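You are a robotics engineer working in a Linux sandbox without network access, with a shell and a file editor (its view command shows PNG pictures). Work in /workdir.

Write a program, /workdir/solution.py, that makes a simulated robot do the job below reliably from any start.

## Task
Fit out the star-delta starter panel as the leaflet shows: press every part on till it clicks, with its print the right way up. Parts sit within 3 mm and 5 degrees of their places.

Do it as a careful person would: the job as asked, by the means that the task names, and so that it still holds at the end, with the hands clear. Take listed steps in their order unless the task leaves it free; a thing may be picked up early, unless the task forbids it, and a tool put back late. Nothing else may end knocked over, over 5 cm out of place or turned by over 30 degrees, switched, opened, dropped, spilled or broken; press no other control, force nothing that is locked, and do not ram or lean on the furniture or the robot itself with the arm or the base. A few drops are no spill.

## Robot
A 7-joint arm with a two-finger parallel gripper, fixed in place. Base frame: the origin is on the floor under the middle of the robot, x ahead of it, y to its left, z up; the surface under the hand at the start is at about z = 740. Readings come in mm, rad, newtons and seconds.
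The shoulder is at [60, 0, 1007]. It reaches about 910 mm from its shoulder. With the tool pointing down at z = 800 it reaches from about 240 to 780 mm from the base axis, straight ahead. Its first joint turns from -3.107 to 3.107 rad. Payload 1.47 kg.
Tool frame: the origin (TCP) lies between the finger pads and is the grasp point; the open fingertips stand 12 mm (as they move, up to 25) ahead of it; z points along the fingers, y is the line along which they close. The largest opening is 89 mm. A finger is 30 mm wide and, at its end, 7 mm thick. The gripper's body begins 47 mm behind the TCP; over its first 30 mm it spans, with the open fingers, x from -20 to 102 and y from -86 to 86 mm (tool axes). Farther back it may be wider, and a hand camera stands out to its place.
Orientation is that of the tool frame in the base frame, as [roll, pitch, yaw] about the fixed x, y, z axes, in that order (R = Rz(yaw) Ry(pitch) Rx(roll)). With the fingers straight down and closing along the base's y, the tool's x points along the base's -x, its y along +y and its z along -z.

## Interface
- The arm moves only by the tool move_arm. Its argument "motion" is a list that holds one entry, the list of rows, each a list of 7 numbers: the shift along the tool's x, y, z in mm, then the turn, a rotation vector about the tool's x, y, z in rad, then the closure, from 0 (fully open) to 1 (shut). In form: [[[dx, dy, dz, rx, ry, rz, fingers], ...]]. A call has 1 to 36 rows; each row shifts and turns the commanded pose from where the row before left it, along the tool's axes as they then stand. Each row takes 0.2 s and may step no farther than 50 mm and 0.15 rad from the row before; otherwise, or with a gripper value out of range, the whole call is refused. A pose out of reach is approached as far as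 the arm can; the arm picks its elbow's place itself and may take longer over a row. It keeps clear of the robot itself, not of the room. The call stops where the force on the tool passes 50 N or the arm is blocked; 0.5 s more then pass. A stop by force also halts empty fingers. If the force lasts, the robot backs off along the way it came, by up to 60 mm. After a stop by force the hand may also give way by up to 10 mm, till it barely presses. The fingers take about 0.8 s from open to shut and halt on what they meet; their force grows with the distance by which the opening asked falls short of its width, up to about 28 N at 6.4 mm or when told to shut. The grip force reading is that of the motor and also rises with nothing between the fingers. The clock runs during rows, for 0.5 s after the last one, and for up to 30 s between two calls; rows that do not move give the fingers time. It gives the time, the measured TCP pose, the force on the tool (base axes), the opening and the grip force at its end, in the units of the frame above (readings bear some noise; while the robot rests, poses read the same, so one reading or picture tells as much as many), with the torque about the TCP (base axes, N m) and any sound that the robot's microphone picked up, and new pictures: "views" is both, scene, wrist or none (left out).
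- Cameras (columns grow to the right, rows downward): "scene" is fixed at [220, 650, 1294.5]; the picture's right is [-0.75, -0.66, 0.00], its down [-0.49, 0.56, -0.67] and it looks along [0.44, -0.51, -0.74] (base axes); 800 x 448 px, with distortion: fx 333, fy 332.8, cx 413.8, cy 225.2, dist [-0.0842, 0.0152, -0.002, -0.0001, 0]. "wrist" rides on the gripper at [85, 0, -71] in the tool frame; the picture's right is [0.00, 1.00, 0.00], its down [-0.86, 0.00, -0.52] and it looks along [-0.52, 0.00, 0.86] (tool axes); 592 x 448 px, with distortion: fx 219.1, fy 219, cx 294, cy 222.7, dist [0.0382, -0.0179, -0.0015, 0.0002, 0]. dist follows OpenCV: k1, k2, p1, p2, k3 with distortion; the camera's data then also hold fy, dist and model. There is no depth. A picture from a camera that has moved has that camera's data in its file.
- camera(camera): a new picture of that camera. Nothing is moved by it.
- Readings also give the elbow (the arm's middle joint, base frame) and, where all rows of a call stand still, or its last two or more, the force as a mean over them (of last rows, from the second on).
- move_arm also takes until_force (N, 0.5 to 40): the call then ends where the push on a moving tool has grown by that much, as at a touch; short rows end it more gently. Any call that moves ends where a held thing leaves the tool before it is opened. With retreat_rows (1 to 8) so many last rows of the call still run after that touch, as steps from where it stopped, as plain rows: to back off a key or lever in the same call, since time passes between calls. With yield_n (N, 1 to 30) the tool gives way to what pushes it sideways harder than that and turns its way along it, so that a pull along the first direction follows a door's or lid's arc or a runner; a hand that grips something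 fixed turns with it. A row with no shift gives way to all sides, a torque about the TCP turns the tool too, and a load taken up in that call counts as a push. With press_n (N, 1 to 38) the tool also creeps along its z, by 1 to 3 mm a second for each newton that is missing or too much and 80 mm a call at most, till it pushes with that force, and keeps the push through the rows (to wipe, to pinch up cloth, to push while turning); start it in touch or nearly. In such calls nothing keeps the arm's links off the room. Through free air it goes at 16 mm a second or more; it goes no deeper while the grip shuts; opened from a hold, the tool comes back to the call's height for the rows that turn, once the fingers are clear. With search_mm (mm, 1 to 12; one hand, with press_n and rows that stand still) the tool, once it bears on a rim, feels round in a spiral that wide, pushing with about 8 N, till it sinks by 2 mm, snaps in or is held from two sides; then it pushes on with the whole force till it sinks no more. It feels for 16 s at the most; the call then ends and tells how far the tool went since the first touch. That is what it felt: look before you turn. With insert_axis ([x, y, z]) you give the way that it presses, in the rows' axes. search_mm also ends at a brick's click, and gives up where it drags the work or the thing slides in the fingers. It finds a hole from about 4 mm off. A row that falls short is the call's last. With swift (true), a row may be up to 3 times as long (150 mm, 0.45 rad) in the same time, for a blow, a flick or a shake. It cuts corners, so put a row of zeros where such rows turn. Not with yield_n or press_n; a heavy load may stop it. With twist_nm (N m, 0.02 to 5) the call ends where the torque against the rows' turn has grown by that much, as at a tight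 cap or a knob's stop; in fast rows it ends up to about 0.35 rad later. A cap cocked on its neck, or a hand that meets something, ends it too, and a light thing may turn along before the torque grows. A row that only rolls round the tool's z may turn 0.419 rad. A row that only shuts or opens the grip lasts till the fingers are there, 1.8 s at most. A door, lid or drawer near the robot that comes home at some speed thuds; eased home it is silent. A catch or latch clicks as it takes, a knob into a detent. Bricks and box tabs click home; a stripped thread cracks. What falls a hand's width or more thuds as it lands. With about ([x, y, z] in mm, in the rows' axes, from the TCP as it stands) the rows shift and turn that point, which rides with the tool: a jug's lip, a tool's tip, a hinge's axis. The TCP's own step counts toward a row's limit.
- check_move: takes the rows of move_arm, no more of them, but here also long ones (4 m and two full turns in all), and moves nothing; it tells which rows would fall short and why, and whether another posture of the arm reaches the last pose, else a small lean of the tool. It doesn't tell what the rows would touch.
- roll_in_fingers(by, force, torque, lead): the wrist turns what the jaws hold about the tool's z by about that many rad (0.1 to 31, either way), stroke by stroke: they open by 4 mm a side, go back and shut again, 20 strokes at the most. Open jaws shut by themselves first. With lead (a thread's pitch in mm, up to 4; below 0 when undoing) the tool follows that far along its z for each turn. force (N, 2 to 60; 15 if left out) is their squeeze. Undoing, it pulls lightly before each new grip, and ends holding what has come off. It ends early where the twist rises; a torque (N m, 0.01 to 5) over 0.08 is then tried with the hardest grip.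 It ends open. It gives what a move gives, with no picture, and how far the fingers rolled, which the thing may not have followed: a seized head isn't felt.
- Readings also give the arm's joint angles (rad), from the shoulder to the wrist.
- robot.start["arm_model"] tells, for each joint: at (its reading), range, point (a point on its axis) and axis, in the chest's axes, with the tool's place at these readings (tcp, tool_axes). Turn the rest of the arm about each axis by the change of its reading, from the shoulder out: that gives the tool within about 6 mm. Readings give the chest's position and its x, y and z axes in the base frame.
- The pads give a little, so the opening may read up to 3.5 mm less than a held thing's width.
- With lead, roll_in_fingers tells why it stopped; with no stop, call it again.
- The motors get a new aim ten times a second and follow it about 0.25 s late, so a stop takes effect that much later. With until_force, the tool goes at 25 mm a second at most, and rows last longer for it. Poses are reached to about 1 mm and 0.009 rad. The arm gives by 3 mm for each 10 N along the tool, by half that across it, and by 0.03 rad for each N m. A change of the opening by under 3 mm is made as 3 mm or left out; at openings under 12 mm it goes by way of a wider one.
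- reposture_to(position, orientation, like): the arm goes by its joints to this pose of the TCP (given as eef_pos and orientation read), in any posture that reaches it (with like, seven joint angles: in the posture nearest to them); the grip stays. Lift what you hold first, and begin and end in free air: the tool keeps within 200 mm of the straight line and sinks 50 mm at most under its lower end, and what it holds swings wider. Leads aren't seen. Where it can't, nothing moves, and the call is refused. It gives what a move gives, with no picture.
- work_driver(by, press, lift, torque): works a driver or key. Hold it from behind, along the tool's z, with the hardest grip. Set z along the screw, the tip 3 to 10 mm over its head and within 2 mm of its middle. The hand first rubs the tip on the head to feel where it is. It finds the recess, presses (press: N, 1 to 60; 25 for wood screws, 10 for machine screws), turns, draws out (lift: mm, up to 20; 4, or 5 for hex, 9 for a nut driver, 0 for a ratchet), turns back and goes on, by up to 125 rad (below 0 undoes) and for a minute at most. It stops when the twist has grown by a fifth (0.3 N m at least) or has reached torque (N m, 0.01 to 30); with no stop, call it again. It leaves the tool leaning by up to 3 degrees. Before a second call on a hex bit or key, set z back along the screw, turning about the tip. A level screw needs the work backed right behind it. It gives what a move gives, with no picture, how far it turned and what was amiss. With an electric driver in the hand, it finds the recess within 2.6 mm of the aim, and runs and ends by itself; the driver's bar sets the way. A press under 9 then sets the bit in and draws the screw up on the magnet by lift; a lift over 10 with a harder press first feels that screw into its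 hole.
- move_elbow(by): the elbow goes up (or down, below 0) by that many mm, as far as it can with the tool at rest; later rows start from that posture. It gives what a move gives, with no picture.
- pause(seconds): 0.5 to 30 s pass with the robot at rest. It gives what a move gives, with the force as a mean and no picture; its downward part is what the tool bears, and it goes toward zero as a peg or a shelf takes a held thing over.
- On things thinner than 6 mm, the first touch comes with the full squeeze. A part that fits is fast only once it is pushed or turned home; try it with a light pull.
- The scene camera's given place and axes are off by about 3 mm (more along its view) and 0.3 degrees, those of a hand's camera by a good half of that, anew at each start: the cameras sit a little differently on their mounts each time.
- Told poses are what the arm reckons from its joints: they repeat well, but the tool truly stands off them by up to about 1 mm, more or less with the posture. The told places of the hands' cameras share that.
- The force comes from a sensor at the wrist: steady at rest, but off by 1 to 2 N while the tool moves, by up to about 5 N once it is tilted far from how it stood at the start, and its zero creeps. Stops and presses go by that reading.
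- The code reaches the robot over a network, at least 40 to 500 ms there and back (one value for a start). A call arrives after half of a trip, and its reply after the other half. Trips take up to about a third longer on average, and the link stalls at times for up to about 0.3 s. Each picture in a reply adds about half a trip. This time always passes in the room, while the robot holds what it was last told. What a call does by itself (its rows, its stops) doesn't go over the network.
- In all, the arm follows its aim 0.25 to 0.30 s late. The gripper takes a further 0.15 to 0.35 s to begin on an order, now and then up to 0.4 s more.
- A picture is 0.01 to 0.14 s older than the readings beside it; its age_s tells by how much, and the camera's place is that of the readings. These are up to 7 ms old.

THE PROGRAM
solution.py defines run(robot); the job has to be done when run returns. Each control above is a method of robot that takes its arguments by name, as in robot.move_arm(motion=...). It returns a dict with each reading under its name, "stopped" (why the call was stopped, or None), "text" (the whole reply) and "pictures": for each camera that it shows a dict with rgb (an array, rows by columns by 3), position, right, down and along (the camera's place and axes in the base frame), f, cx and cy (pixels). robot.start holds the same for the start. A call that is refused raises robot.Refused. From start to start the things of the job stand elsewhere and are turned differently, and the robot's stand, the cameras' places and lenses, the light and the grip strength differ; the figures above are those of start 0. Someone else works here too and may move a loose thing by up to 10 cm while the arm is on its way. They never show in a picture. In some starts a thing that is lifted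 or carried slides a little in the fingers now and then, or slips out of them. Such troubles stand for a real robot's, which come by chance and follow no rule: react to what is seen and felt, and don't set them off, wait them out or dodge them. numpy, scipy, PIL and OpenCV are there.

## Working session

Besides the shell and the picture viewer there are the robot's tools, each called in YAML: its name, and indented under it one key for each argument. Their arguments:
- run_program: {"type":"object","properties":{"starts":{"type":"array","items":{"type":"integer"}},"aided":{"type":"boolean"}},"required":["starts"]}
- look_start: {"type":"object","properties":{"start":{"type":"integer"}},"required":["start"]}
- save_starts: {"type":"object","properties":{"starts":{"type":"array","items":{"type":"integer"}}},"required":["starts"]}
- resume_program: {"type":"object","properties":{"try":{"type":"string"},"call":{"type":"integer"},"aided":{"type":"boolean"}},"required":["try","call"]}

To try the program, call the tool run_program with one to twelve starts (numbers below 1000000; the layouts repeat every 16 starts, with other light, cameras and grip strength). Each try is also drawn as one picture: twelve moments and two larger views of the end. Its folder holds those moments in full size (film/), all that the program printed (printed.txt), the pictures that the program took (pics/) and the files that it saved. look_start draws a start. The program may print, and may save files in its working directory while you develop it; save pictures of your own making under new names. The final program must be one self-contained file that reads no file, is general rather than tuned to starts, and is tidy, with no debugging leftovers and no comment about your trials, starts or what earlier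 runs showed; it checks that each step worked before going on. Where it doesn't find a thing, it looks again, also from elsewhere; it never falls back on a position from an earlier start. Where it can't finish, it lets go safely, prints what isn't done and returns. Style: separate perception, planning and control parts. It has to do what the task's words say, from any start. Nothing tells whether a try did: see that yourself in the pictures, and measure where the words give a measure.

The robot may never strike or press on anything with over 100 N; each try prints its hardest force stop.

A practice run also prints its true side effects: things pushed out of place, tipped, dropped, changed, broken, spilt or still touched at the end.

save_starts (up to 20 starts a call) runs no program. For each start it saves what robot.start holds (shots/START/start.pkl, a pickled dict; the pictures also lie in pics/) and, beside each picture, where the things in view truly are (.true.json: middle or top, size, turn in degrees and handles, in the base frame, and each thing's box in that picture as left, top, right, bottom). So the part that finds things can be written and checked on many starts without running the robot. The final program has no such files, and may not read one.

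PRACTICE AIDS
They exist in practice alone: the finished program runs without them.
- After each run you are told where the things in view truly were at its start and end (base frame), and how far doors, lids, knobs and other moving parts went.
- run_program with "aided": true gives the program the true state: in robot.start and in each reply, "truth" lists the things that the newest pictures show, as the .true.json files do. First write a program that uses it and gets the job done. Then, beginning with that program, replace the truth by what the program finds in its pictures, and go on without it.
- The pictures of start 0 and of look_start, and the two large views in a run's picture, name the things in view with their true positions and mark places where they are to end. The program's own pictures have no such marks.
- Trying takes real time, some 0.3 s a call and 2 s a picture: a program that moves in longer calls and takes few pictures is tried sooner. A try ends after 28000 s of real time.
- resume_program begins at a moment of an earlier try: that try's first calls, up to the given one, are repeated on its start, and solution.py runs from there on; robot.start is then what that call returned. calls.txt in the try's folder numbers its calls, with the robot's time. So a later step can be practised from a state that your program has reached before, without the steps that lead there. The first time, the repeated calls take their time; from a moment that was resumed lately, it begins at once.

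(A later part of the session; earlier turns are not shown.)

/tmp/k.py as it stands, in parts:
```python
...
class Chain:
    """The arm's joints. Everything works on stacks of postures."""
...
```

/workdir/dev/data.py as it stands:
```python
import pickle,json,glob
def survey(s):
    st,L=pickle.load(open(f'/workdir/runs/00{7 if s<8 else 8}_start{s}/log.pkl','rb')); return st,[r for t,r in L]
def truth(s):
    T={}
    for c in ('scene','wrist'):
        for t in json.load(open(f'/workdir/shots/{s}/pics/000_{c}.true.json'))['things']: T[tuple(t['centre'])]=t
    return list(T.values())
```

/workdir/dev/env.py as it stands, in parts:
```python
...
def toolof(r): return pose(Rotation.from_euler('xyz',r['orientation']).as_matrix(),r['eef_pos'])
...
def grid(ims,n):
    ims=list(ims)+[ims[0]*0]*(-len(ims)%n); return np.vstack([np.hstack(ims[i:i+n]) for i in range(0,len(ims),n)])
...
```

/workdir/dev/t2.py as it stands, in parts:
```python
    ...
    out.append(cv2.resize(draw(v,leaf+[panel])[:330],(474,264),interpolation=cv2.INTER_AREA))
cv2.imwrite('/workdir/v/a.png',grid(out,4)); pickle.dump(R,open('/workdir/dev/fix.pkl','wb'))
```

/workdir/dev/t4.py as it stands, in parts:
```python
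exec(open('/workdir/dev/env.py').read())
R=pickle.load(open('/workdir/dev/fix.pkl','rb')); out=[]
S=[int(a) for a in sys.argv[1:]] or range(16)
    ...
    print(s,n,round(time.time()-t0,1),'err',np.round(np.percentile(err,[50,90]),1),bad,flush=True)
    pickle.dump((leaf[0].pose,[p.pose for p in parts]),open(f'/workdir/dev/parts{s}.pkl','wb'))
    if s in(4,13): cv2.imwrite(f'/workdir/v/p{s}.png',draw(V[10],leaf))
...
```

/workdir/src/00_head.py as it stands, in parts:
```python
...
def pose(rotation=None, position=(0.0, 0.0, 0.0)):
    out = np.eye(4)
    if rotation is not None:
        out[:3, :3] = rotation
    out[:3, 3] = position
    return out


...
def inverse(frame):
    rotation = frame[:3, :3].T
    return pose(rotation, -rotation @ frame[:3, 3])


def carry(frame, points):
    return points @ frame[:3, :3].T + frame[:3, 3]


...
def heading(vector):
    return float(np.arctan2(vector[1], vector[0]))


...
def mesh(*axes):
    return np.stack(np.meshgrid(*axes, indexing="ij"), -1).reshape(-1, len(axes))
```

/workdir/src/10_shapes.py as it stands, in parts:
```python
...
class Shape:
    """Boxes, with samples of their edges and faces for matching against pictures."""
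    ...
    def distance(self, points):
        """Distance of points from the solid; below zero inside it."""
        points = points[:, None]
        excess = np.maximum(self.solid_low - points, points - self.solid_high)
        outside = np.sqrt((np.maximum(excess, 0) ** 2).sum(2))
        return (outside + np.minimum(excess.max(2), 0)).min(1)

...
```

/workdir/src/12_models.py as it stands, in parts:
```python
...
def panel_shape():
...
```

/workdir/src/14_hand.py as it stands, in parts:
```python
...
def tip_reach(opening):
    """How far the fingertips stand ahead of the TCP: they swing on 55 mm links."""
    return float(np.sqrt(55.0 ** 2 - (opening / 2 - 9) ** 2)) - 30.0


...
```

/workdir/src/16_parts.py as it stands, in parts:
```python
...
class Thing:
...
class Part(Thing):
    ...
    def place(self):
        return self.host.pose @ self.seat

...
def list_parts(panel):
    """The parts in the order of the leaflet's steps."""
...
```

View /workdir/start0/pics/000_scene.png

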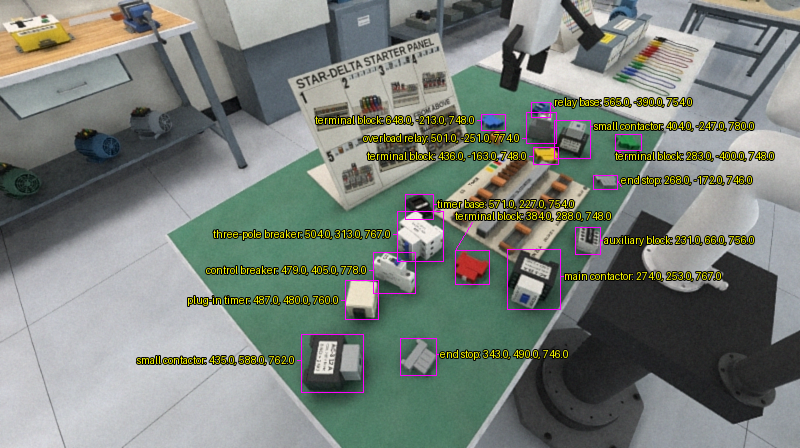

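```bash
cd /workdir && ls v | head -100; ls runs; cat runs/006_start0/x.txt | cut -c1-260 | sed -n 25,90p
```

```text
a.png
a0.png
a8.png
all0.png
all1.png
all2.png
all3.png
b.png
p0.png
p1.png
p13.png
p2.png
p3.png
p4.png
002_start0
003_start0
004_start0
005_start0
005_start1
005_start2
005_start3
006_start0
007_start0
007_start1
007_start2
007_start3
007_start4
007_start5
007_start6
007_start7
008_start10
008_start11
008_start12
008_start13
008_start14
008_start15
008_start8
008_start9
swing 54.7 d [1.06 0.18 0.05] p [ 501.5 -252.8  939.5] F [ 0.1  0.2 -0.4] M [-0.03, 0.0, 0.01] gap 88.9 0.0 None []
grip62 56.2 d [ 0.43 -0.14  0.15] p [ 501.6 -252.1  939.4] F [ 0.   0.  -0.3] M [0.01, 0.0, 0.0] gap 62.0 0.1 None []
hover 57.8 d [-0.05 -0.29 -0.15] p [ 501.6 -251.6  859.7] F [ 0.3  -0.1  -0.44] M [0.02, 0.01, 0.0] gap 62.0 0.0 None []
down 59.6 d [ 0.56  0.43 -0.15] p [ 501.1 -252.4  809.7] F [ 0.  -0.1 -0.3] M [0.01, -0.01, -0.01] gap 62.0 0.0 None []
grip0 61.7 d [ 0.15  0.4  -0.45] p [ 501. -252.  810.] F [ 0.07  0.07 -0.04] M [0.01, -0.04, -0.01] gap 40.0 27.8 None []
lift 63.4 d [-0.2  -0.14 -0.35] p [ 501.4 -251.5  909.9] F [ 0.  -0.1 -1.9] M [0.03, -0.02, 0.0] gap 40.0 27.7 None []
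carry 66.4 d [-0.2   0.26 -0.35] p [352.9 -23.3 847.4] F [ 0.59 -0.07 -2.16] M [-0.01, 0.03, 0.0] gap 40.0 27.5 None []
touch 68.6 d [0. 0. 0.] p [352.9 -23.1 823.3] F [ 0.2  0.  -1.7] M [0.0, 0.02, 0.0] gap 40.0 28.0 stopped in row 7: the force on the tool changed by as much as was asked; the commanded pose now lies on the row's line, as far along as the tool got ["stopped in 
press10 70.4 d [-0.91 -1.09  4.5 ] p [354.  -22.2 818.8] F [-1.93  4.37  5.39] M [0.24, 0.16, -0.03] gap 40.0 27.5 None []
press20 72.2 d [ 0.  -0.2  0.1] p [354.2 -22.2 818.7] F [-5.89  4.81 17.98] M [0.26, 0.38, -0.04] gap 40.0 27.9 None []
press30 74.1 d [-0.59  0.5   1.3 ] p [353.7 -21.6 817.4] F [-10.67   6.9   27.18] M [0.11, 0.37, -0.1] gap 40.0 28.0 None ['heard: snap']
press38 75.9 d [0. 0. 0.] p [353.7 -21.6 817.4] F [-15.08   7.87  36.17] M [0.1, 0.45, -0.11] gap 40.0 27.9 None []
grip56 78.2 d [-0.1  0.1  0. ] p [353.6 -21.5 817.4] F [0.02 0.23 0.01] M [-0.01, 0.04, 0.01] gap 56.3 0.0 None []
away 79.7 d [ 1.99  1.06 13.75] p [352.1 -25.5 933.3] F [ 0.1 -0.2  0.1] M [0.04, 0.01, 0.01] gap 56.3 0.1 None []
swing 81.6 d [ 0.7   0.55 -0.27] p [ 403.7 -248.4  948.6] F [ 0.1  0.2 -0.2] M [-0.02, 0.01, 0.0] gap 56.3 0.0 None []
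grip64 82.9 d [ 0.62 -0.17 -0.17] p [ 404.4 -248.2  948.5] F [ 0.05  0.06 -0.14] M [-0.01, 0.0, 0.0] gap 64.5 0.0 None []
hover 84.4 d [0.16 0.16 0.53] p [ 404.  -247.8  867.8] F [ 0.38 -0.12 -0.5 ] M [-0.07, 0.0, 0.01] gap 64.5 0.0 None []
down 86.2 d [-0.15  0.2   0.43] p [ 403.9 -247.5  817.9] F [-0.1 -0.2 -0.1] M [0.03, -0.01, 0.01] gap 64.5 0.2 None []
grip0 88.6 d [-0.22 -0.01  0.13] p [ 404.1 -247.4  818.2] F [0.05 0.11 0.1 ] M [-0.1, -0.01, 0.04] gap 42.0 27.4 None []
lift 90.2 d [-0.63  0.63  0.63] p [ 403.4 -247.1  917.7] F [ 0.1  0.2 -3.6] M [-0.03, 0.0, 0.01] gap 42.0 27.9 None []
carry 93.3 d [-0.5   0.93 -0.07] p [353.7  36.8 855.9] F [ 0.52  0.22 -3.9 ] M [-0.05, 0.01, 0.01] gap 42.0 27.6 None []
touch 95.4 d [0. 0. 0.] p [354.1  36.8 834.2] F [-0.1  0.  -3.3] M [-0.01, -0.02, 0.0] gap 42.0 27.7 stopped in row 7: the force on the tool changed by as much as was asked; the commanded pose now lies on the row's line, as far along as the tool got ["stopped 
press10 97.3 d [-0.3 -0.2  0.1] p [354.3  37.1 834.1] F [-4.8   1.44  6.4 ] M [-0.15, 0.11, -0.06] gap 42.0 27.6 None []
press20 99.2 d [-0.  -0.2  0. ] p [354.5  37.1 834.1] F [-9.28  3.17 15.92] M [-0.19, 0.31, -0.15] gap 42.0 27.8 None []
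press30 101.0 d [-0.8 -0.1  0.1] p [354.6  37.9 834. ] F [-12.75   4.2   25.89] M [-0.37, 0.46, -0.18] gap 42.0 27.7 None []
press38 102.8 d [-0.5  -0.2   0.19] p [354.8  38.4 833.8] F [-16.52   5.54  34.71] M [-0.55, 0.7, -0.29] gap 42.0 27.9 None []
grip58 105.4 d [ 0.   0.1 -0.1] p [354.7  38.4 833.9] F [-0.07  0.23 -0.49] M [-0.02, 0.01, -0.01] gap 57.6 0.1 None []
away 106.8 d [ 4.4   1.63 13.73] p [353.   31.9 942.1] F [0.2 0.1 0.2] M [-0.01, 0.02, -0.01] gap 57.6 0.0 None []
swing 110.6 d [ 0.19  0.05 -0.42] p [478.4 405.8 941.4] F [ 0.   0.3 -0.2] M [-0.05, 0.0, -0.01] gap 57.6 0.1 None []
grip67 111.9 d [ 0.21 -0.05 -0.42] p [478.3 405.8 941.4] F [ 0.03  0.33 -0.25] M [-0.05, 0.01, -0.01] gap 66.4 0.2 None []
hover 113.4 d [-0.16 -0.23  0.48] p [478.2 405.4 860.5] F [ 0.34  0.28 -0.59] M [-0.05, 0.01, 0.0] gap 66.4 0.1 None []
down 115.3 d [ 0.21 -0.05 -0.02] p [478.3 405.8 811. ] F [-0.2  0.  -0.3] M [0.0, -0.03, 0.0] gap 66.4 0.1 None []
grip0 117.4 d [ 0.19  0.05 -0.42] p [478.4 405.8 811.4] F [0.04 0.13 0.1 ] M [-0.01, -0.02, 0.0] gap 44.9 27.0 None []
lift 119.2 d [-0.43 -0.9  -0.02] p [477.6 405.  911. ] F [ 0.2  0.2 -1.6] M [-0.03, 0.04, 0.0] gap 44.9 27.7 None []
carry 122.2 d [-0.96 -0.19 -0.22] p [476.9 104.5 848.7] F [ 0.32  0.2  -1.58] M [-0.01, 0.02, 0.0] gap 44.9 27.7 None []
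touch 124.4 d [0. 0. 0.] p [477.2 105.  827.1] F [-0.5  0.1  1. ] M [-0.05, 0.02, -0.01] gap 44.9 27.9 stopped in row 7: the force on the tool changed by as much as was asked; the commanded pose now lies on the row's line, as far along as the tool got ["stoppe
press10 126.2 d [0.4 0.8 0.2] p [478.  105.4 826.9] F [-2.29 -0.92  7.6 ] M [-0.15, 0.0, -0.03] gap 44.9 28.1 None []
press20 128.1 d [ 0.2  0.1 -0. ] p [478.1 105.6 826.9] F [-6.76 -1.3  17.91] M [-0.27, 0.14, -0.05] gap 44.9 28.0 None []
press30 130.0 d [0.3 0.1 0.1] p [478.2 105.9 826.8] F [-12.44  -1.64  28.09] M [-0.36, 0.26, -0.11] gap 44.9 28.3 None []
press38 131.8 d [ 0.5 -0.1 -0.1] p [478.1 106.4 826.9] F [-16.49  -2.19  36.35] M [-0.45, 0.29, -0.12] gap 44.9 27.6 None []
grip61 134.2 d [ 0.5   0.1  -0.01] p [478.2 106.9 826.9] F [-0.09  0.26 -0.12] M [-0.04, 0.01, 0.0] gap 61.2 0.0 None []
away 135.8 d [-2.56 -1.99 18.38] p [475.1 102.9 930.1] F [-0.3  0.1  0.1] M [-0.01, -0.03, 0.0] gap 61.2 0.1 None []
swing 138.0 d [-0.15  0.5   0.12] p [ 565.  -390.6  914.8] F [ 0.1  0.  -0.1] M [0.0, 0.01, -0.01] gap 61.2 0.0 None []
grip58 139.4 d [ 0.    0.18 -0.48] p [ 565.2 -390.3  915.4] F [ 0.04  0.26 -0.13] M [-0.06, -0.02, -0.01] gap 58.3 0.0 None []
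hover 140.9 d [ 0.07 -0.04 -0.28] p [ 565.3 -390.1  835.2] F [ 0.2   0.01 -0.46] M [-0.02, -0.03, -0.01] gap 58.3 0.1 None []
down 142.8 d [ 0.06 -0.13  0.22] p [ 565.3 -390.   784.7] F [0.3 0.  0. ] M [0.0, 0.04, 0.0] gap 58.3 0.1 None []
grip0 144.9 d [ 0.15 -0.15 -0.28] p [ 565.4 -390.   785.2] F [ 0.32 -0.01  0.43] M [-0.03, 0.02, 0.0] gap 36.1 28.0 None []
lift 146.6 d [-0.1   0.19  0.32] p [ 565.1 -390.3  884.6] F [ 0.2  0.3 -0.9] M [-0.04, 0.02, -0.01] gap 36.1 28.0 None []
carry 150.8 d [-0.09 -0.58  0.12] p [351.8 -79.7 822.3] F [ 0.35 -0.15 -0.78] M [0.02, -0.01, 0.0] gap 36.1 28.4 None []
touch 153.2 d [0. 0. 0.] p [353.5 -80.3 793.1] F [ 2.  -2.3 -3.2] M [-0.23, -0.08, 0.01] gap 36.1 28.0 stopped in row 7: the force on the tool changed by as much as was asked; the commanded pose now lies on the row's line, as far along as the tool got ['heard:
press10 155.1 d [0. 0. 0.] p [353.5 -80.3 793.1] F [-1.22  1.32  9.59] M [-0.04, 0.08, -0.04] gap 36.1 27.6 None []
press20 157.0 d [-0.   0.1  0. ] p [353.6 -80.3 793.1] F [-4.86  2.45 18.87] M [-0.02, 0.19, -0.03] gap 36.1 28.0 None []
press30 158.9 d [0. 0. 0.] p [353.6 -80.3 793.1] F [-9.12  3.65 29.47] M [0.03, 0.31, -0.03] gap 36.1 27.9 None []
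press38 160.7 d [-0.1  0.1  0.3] p [353.7 -80.4 792.8] F [-12.35   4.31  37.38] M [0.08, 0.39, -0.02] gap 36.1 27.5 None []
grip52 163.0 d [ 0.1 -0.3 -0. ] p [353.4 -80.3 792.8] F [0.05 0.1  0.21] M [-0.03, -0.02, 0.0] gap 51.7 0.1 None []
away 164.5 d [ 0.11 -1.58 13.52] p [350.8 -79.5 908.9] F [ 0.2  0.  -0.1] M [0.0, 0.0, 0.0] gap 51.7 0.1 None []
```

```bash
cd /workdir && cat > dev/st1.py <<'EOF'
exec(open('/workdir/dev/env.py').read())
R=pickle.load(open('/workdir/dev/fix.pkl','rb'))
ab=['Y','G','R','B','eL','eR','D16','C2','tb','main','dl','st','ovl','rb','rel','tim','aux']
ims=[]
for s in range(16):
    bs,bp,pp,m,lp=R[s]; lf,P=pickle.load(open(f'/workdir/dev/parts{s}.pkl','rb')); panel=Thing('p',panel_shape(),pp); parts=list_parts(panel)
    row=[]
    for p,T in zip(parts,P): p.pose=T
    im=np.full((480,420,3),255,np.uint8)
    def px(q): return np.c_[210-q[:,1]*.25,400-q[:,0]*.25*1.0].astype(np.int32)
    def px(q): return np.c_[210-q[:,1]*.26,300-q[:,0]*.26].astype(np.int32)
    def poly(T,sh,c):
        cv2.fillConvexPoly(im,cv2.convexHull(px(carry(T,sh.corners))),c)
    poly(bp,Shape([box(MAT,*bs[:2],(-30,0))],edge_step=200),(150,210,150)); poly(pp,panel.shape,(170,200,230)); poly(lf,LEAFLET_SHEET,(120,120,120))
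    cv2.circle(im,tuple(px(np.array([[60,0]]))[0].tolist()),17,(0,0,0),1)
    for r in(240,725): cv2.circle(im,tuple(px(np.array([[60,0]]))[0].tolist()),int(r*.26),(0,0,255),1)
    for a,p in zip(ab,parts):
        if p.pose is None: continue
        up=p.pose[2,:3]; k='xyz'[np.abs(up).argmax()]; 
        pts=carry(p.pose,p.shape.face_point)
        d=min(q.shape.distance(carry(inverse(q.pose),pts)).min() for q in parts+[panel,Thing('l',LEAFLET_FOOT,lf@inverse(LEAFLET_LEAN))] if q is not p and q.pose is not None)
        row.append(f"{a}:{k}{'-' if k=='z' and up[2]<0 else ''}{d:.0f}")
        poly(p.pose,p.shape,(200,0,0) if k=='z' else (0,0,200))
    print(s,'panel',pp[:2,3].round(),round(np.degrees(heading(pp[:3,1]))),' '.join(row))
    cv2.putText(im,str(s),(5,20),0,.6,(0,0,0)); ims.append(im[40:380])
cv2.imwrite('/workdir/v/a.png',grid(ims,4))
EOF
python dev/st1.py
```

```text
0 panel [416.  50.] 0 Y:x17 G:x123 R:x42 B:x40 eL:x64 eR:x38 D16:x22 C2:z28 tb:z2 main:x2 dl:x48 st:z18 ovl:z20 rb:z97 rel:x32 tim:x29
1 panel [464.  -1.] 0 Y:x3 G:x47 R:x57 B:x29 eL:x92 eR:x28 D16:z1 C2:z35 tb:z48 main:x17 dl:x39 st:x55 ovl:x41 rb:z77 rel:x41 tim:x47 aux:z36
2 panel [415.  48.] 0 Y:x75 G:x59 R:x4 B:x13 eL:x16 eR:x53 D16:x37 C2:z34 tb:z129 main:x24 dl:x9 st:x96 ovl:x60 rb:z60 rel:x75 tim:x65 aux:z6
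3 panel [465. 100.] 0 Y:z2 G:x25 R:x62 B:x10 eL:x34 eR:x16 D16:x36 C2:z36 tb:z61 main:x34 dl:x50 st:x18 ovl:x44 rb:z96 rel:x23 tim:x14 aux:z67
4 panel [ 414. -251.] 0 Y:x18 G:x64 R:x51 B:x45 eL:x38 eR:x33 D16:x39 C2:z48 tb:z51 main:x82 dl:x30 st:z38 ovl:x44 rb:z46 rel:x44 tim:x98 aux:z31
5 panel [ 330. -328.] -45 Y:x21 G:x28 R:x64 B:x23 eL:x3 eR:x52 D16:x29 C2:z18 tb:z46 main:x37 dl:x21 st:x36 ovl:x85 rb:z23 rel:x27 tim:x28 aux:z34
6 panel [416. -49.] 0 Y:x20 G:x20 R:x52 B:x34 eL:x37 eR:x6 D16:x20 C2:z24 tb:z22 main:x20 dl:x29 st:x51 ovl:x31 rb:z100 rel:x174 tim:x51 aux:z38
7 panel [467. 100.] 0 Y:x30 G:x72 R:x49 B:x65 eL:x35 eR:x47 D16:x80 C2:z23 tb:z22 main:x1 dl:x47 st:x83 ovl:x35 rb:z38 rel:x41 tim:x39 aux:z78
8 panel [ 466. -150.] 0 Y:x13 G:x3 R:x51 B:x42 eL:x39 eR:x42 D16:x35 C2:z19 tb:z21 main:x32 dl:x70 st:x46 ovl:x68 rb:z22 rel:x10 tim:x4 aux:z7
9 panel [465. -99.] 0 Y:x16 G:x43 R:x46 B:x42 eL:x37 eR:x21 D16:x25 C2:z42 tb:z109 main:x43 dl:x42 st:x37 ovl:x69 rb:z52 rel:x43 tim:x33 aux:z38
10 panel [471. 259.] 45 Y:x74 G:x68 R:x63 B:x67 eL:x44 eR:x30 D16:x20 C2:z45 tb:z34 main:z30 dl:x4 st:x34 ovl:x24 rb:z19 rel:x77 tim:x42 aux:z9
11 panel [434. 296.] 45 Y:x95 G:x31 R:x3 B:x35 eL:x33 eR:x24 D16:x36 C2:z34 tb:z61 main:x25 dl:x50 st:x44 ovl:x67 rb:z32 rel:x30 tim:x26 aux:z1
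12 panel [469. 260.] 45 Y:x1 G:x28 R:x60 B:x2 eL:x46 eR:x33 D16:x66 C2:z35 tb:z64 main:z22 dl:x50 st:z4 ovl:x52 rb:z39 rel:x31 tim:x24 aux:z23
13 panel [417.  51.] 0 Y:x60 G:x61 R:x24 B:x9 eL:x22 eR:x40 D16:x23 C2:z64 tb:z26 main:x39 dl:x76 st:x69 ovl:x43 rb:z67 rel:x35 tim:x25 aux:z22
14 panel [470. 260.] 45 Y:x37 G:x44 R:x36 B:x125 eL:x24 eR:x23 D16:x7 C2:z66 tb:z49 main:x54 dl:x24 st:x52 ovl:x68 rb:z19 rel:x50 tim:x35 aux:z8
15 panel [415. 152.] 0 Y:x38 G:x40 R:x37 B:x42 eL:x50 eR:z2 D16:x38 C2:z25 tb:z22 main:x2 dl:x94 st:x79 ovl:x79 rb:z48 rel:x38 tim:x38 aux:z78
```

View /workdir/v/a.png

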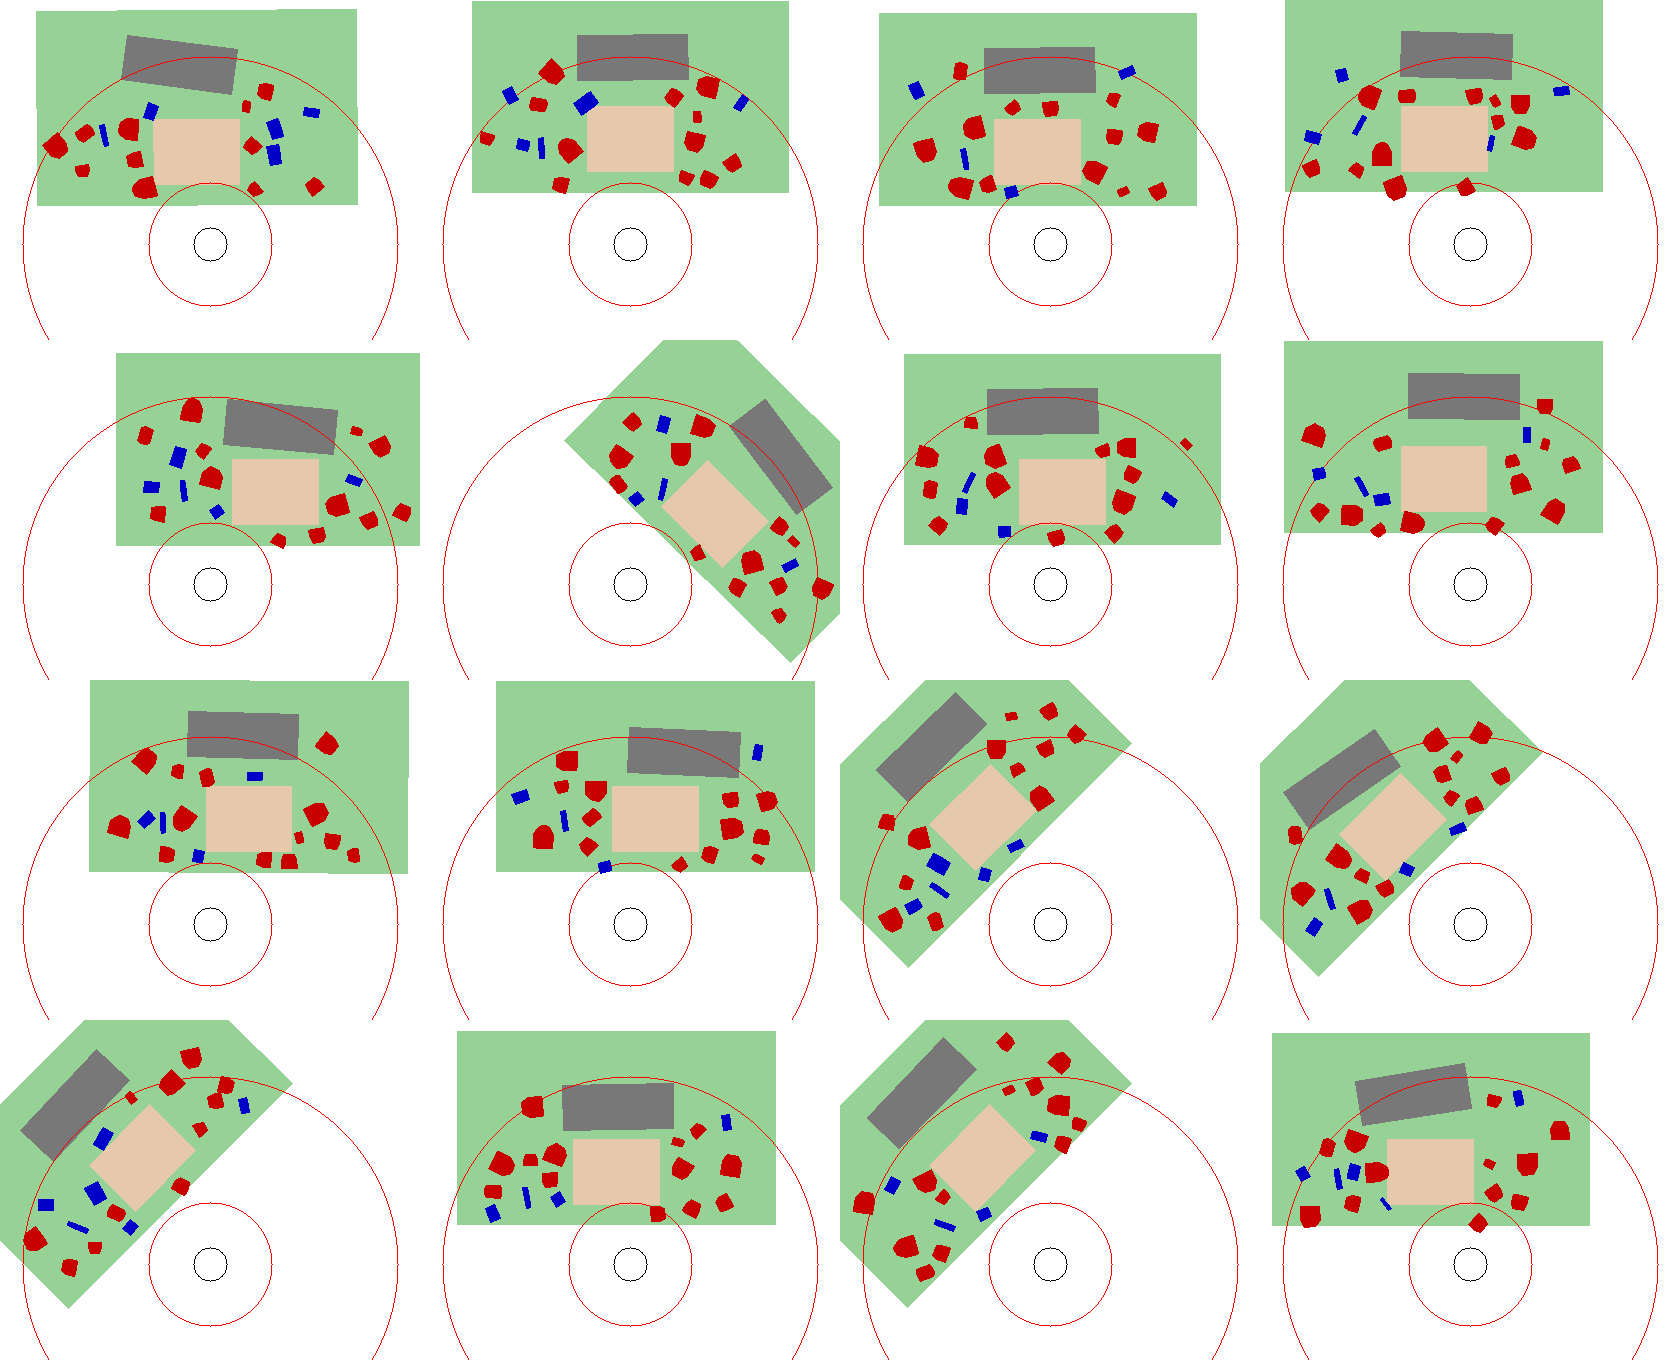

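```bash
cd /workdir && cat > dev/h1.py <<'EOF'
exec(open('/workdir/dev/env.py').read())
L=pickle.load(open('/workdir/runs/005_start0/log.pkl','rb'))
print(type(L),len(L)); 
st,_=survey(0); m=st['arm_model']; print({k:np.round(v,2).tolist() for k,v in m.items() if k!='note' and not isinstance(v,str)})
for x in L:
    r=x if isinstance(x,dict) else x[-1]
    print(r['eef_pos'],r['orientation'],r['finger_gap'],list(r['pictures']))
EOF
python dev/h1.py; cat dev/ex4.py | head -40
```

```text
<class 'list'> 12
def rp(robot,a,p,R,q=None):
    q=ik(np.array(p,float),R,q); t=a.last['time_s']; q0=np.array(a.last['joint angles'])
    a.last=robot.reposture_to(position=[float(x) for x in p],orientation=[float(x) for x in Rot.from_matrix(R).as_euler('xyz')],like=[float(x) for x in q])
    print('repost dt',round(a.last['time_s']-t,1),'dq',np.abs(q-q0).max().round(2),'err',np.array(a.last['eef_pos'])-p,np.array(a.last['joint angles'])-q)
    return q
def run(robot):
    a=Arm(robot); s=robot.start['pictures']['scene']; out=[]; t0=time.time()
    rp(robot,a,[400,0,1080],down(0))
    if abs(s['position'][1]-650)<1 and abs(robot.start['eef_pos'][0]-455)<1:
        p=s['position']+s['along']*300+s['down']*110
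        for x in (s['right'],s['along'],-s['right']):
            z=s['down']; x=x-z*(x@z); x/=np.linalg.norm(x); R=np.array([x,np.cross(z,x),z]).T
            R=Rot.from_matrix(R).as_matrix()
            if ik(p,R) is None: print('noik'); continue
            rp(robot,a,p,R)
            for g in (0,.2,.4,.6,.8,1):
                a.grip=g; r=robot.move_arm(motion=[[[0,0,0,0,0,0,g]]*3],views='both'); out.append(r); print(g,r['finger_gap'],r['grasp_force'],r['time_s'],r['eef_pos'],r['ft_force'])
            a.grip=0; a.last=robot.move_arm(motion=[[[0,0,0,0,0,0,0]]*3])
        pickle.dump(out,open('log.pkl','wb'))
    rp(robot,a,[450,100,900],down(1.))
    for row in [[0,0,0]]*2+[[.3,0,0]]*4+[[0,.5,0]]*3+[[0,0,.5]]*3+[[-1,0,0]]*2+[[30,0,0],[0,0,0],[-30,0,0],[0,0,0]]:
        r=robot.move_arm(motion=[[row+[0,0,0,0]]]); p,R=pose_of(r); print(row,r['time_s'],down(1.).T@(p-[450,100,900]),Rot.from_matrix(down(1.).T@R).as_rotvec()*1000)
    print(robot.check_move(motion=[[[0,0,50,0,0,0,0],[600,0,0,0,0,0,0]]]))
    print('real',t0,time.time()-t0)Traceback (most recent call last):
  File "/workdir/dev/h1.py", line 4, in <module>
    st,_=survey(0); m=st['arm_model']; print({k:np.round(v,2).tolist() for k,v in m.items() if k!='note' and not isinstance(v,str)})
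                                                ~~~~~~~~^^^^^
    return _wrapfunc(a, 'round', decimals=decimals, out=out)
    return _wrapit(obj, method, *args, **kwds)
    result = getattr(arr, method)(*args, **kwds)
numpy._core._exceptions._UFuncOutputCastingError: Cannot cast ufunc 'multiply' output from dtype('float64') to dtype('bool') with casting rule 'same_kind'
```

```bash
cd /workdir && cat > dev/h1.py <<'EOF'
exec(open('/workdir/dev/env.py').read())
L=pickle.load(open('/workdir/runs/005_start0/log.pkl','rb'))
st,_=survey(0); m=st['arm_model']; print(m['range'])
c=Chain(st); T,P,A=c.place(np.zeros((1,7))); print(T[0],P[0],A[0],sep='\n')
def hb(o):
    i,t=o/2,tip_reach(o); cy,cz=(np.interp(o,(0,36,89),e) for e in((52,69,86),(-40,-49,-70)))
    B=[((-16,16),(i,i+6.5),(t-41,t)),((-9,9),(i+6.5,i+12.5),(t-48,t-12)),((-15,15),(i+3,i+19),(t-56,t-40)),((-9,9),(i+3,(i+19+cy)/2),(cz-20,t-42)),((-9,9),(20,cy),(cz-20,(cz+t-42)/2))]
    B+=[(x,(-y[1],-y[0]),z) for x,y,z in B]
    B+=[((-23,23),(-50,50),(-90,-46)),((-38,38),(-50,50),(-190,-90)),((-61,-37),(-18,18),(-122,-81)),((66,113),(-24,24),(-101,-61)),((30,90),(-24,24),(-150,-101))]
    return B
ims=[]
for r in (L[2],L[8]):
    p=r['pictures']['scene']; K=np.array([[p['f'],0,p['cx']],[0,p['fy'],p['cy']],[0,0,1]]); im=cv2.undistort(np.ascontiguousarray(p['rgb'][...,::-1]),K,np.array(p['dist'],float)); k=2.2
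    im=cv2.resize(im,None,fx=k,fy=k,interpolation=cv2.INTER_CUBIC); C=inverse(pose(np.array([p['right'],p['down'],p['along']]).T,p['position']))@toolof(r)
    im0=im.copy()
    for b in hb(r['finger_gap']):
        q=carry(C,mesh(*b))@K.T; q=((q[:,:2]/q[:,2:]+.5)*k).astype(np.int32)
        for i in range(8):
            for j in(1,2,4):
                if not i&j: cv2.line(im,tuple(q[i].tolist()),tuple(q[i|j].tolist()),(255,0,255),1,cv2.LINE_AA)
    ims.append(im[:860,500:1350])
cv2.imwrite('/workdir/v/a.png',np.hstack(ims))
EOF
python dev/h1.py
```

```text
[[-3.05433, 3.05433], [-2.02458, 2.05949], [-3.05433, 3.05433], [-0.05236, 3.15905], [-3.05433, 3.05433], [-1.65806, 3.10669], [-3.05433, 3.05433]]
[[  -1.     -0.      0.    -40.83]
 [   0.     -1.      0.      0.1 ]
 [   0.      0.      1.   1889.34]
 [   0.      0.      0.      1.  ]]
[[  60.1     0.18 1007.1 ]
 [  60.1     0.18 1007.1 ]
 [  60.06    0.13 1300.1 ]
 [ 112.53    0.17 1300.04]
 [  35.05    0.19 1642.54]
 [  35.05    0.19 1642.54]
 [ -40.87    0.17 1739.54]]
[[ 0.  0.  1.]
 [ 0.  1. -0.]
 [-0.  0.  1.]
 [ 0.  1. -0.]
 [ 0. -0.  1.]
 [ 0.  1. -0.]
 [ 0.  0.  1.]]
```

View /workdir/v/a.png

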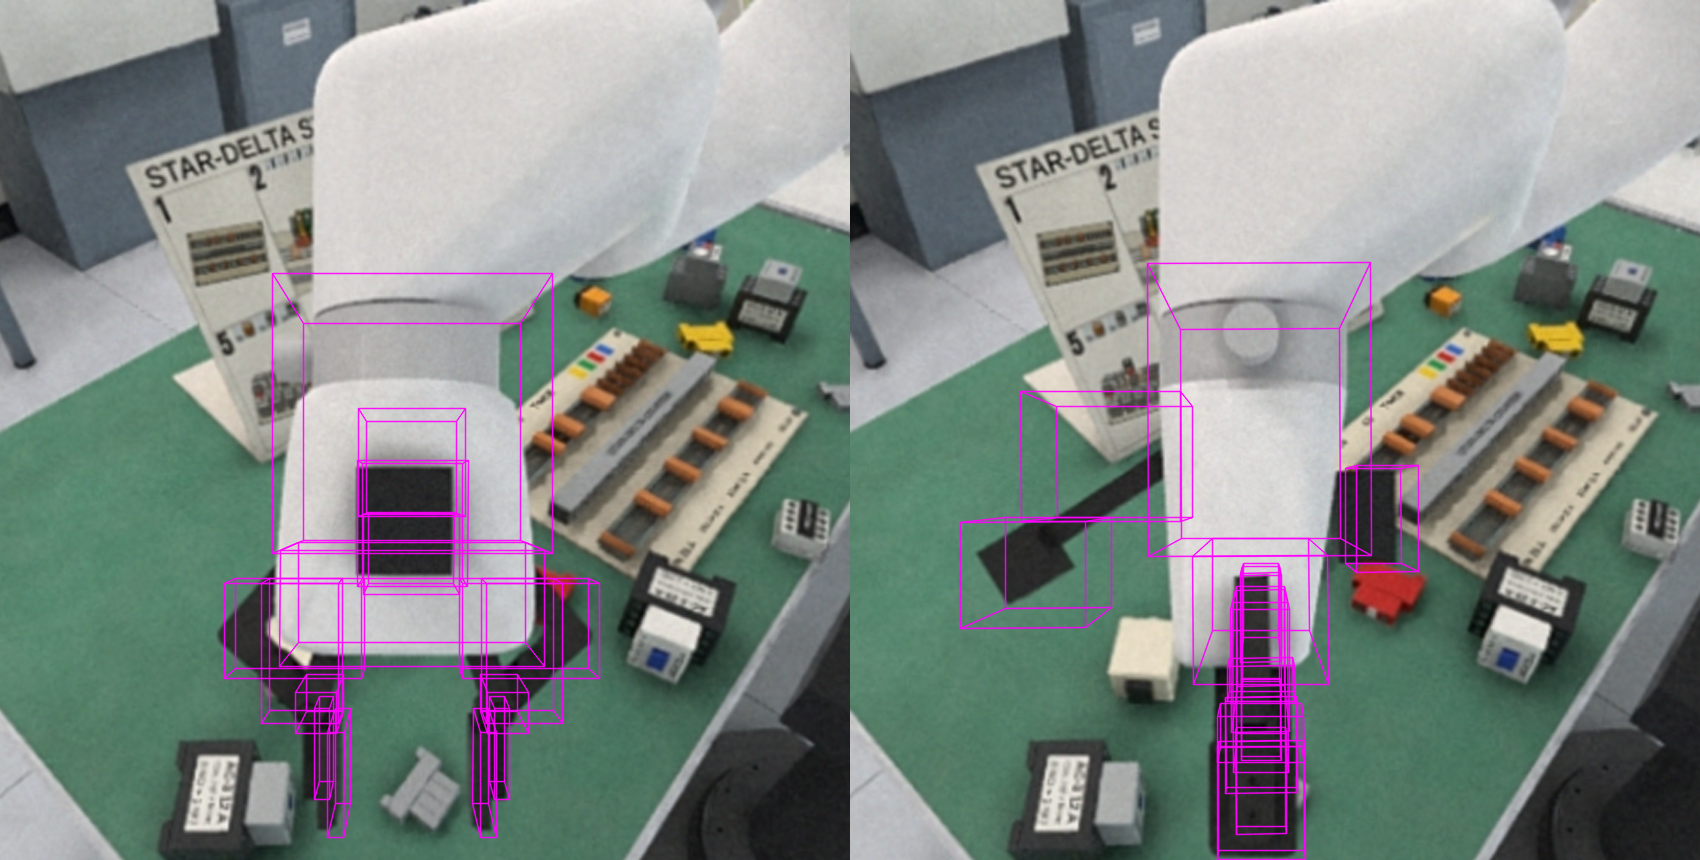

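```bash
cd /workdir && ls runs/006_start0 runs/006_start0/pics | head -30; head -c 900 runs/006_start0/calls.txt; echo; df -h /workdir | tail -1; du -sh runs; cat runs/006_start0/printed.txt | head -20
```

```text
runs/006_start0:
calls.txt
film
film.png
log.pkl
pics
printed.txt
solution.py
x.txt

runs/006_start0/pics:
000_scene.json
000_scene.png
000_wrist.json
000_wrist.png
002_wrist.json
002_wrist.png
003_wrist.json
003_wrist.png
005_wrist.json
005_wrist.png
006_wrist.json
006_wrist.png
007_wrist.json
007_wrist.png
009_wrist.json
009_wrist.png
010_wrist.json
010_wrist.png
011_wrist.json
1 2.5 s reposture_to
2 4.6 s move_arm
3 6.3 s move_arm
4 7.9 s move_arm
5 9.7 s move_arm
6 11.5 s move_arm
7 13.1 s move_arm
8 14.7 s move_arm
9 16.3 s move_arm
10 22.8 s move_arm
11 24.7 s move_arm
12 26.3 s move_arm
13 27.9 s move_arm
14 29.6 s move_arm
15 31.4 s move_arm
16 33.0 s move_arm
17 34.7 s move_arm
18 36.3 s move_arm
19 37.8 s move_arm
20 39.9 s move_arm
21 43.1 s move_arm
22 46.3 s move_arm
23 49.1 s move_arm
24 50.8 s move_arm
25 54.7 s reposture_to
26 56.2 s move_arm
27 57.8 s move_arm
28 59.6 s move_arm
29 61.7 s move_arm
30 63.4 s move_arm
31 66.4 s move_arm
32 68.6 s move_arm
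33 70.4 s move_arm
34 72.2 s move_arm
35 74.1 s move_arm
36 75.9 s move_arm
37 78.2 s move_arm
38 79.7 s move_arm
39 81.6 s reposture_to
40 82.9 s move_arm
41 84.4 s move_arm
42 86.2 s move_arm
43 88.6 s move_arm
44 90.2 s move_arm
45 93.3 s move_arm
46 95.4 s move_arm
47 97.3 s move_arm
48 99.2 s
/dev/vda        252G  2.1G   80G   3% /
648M	runs
 ] p [353.4 -80.3 792.8] F [0.05 0.1  0.21] M [-0.03, -0.02, 0.0] gap 51.7 0.1 None []
away 164.5 d [ 0.11 -1.58 13.52] p [350.8 -79.5 908.9] F [ 0.2  0.  -0.1] M [0.0, 0.0, 0.0] gap 51.7 0.1 None []
```

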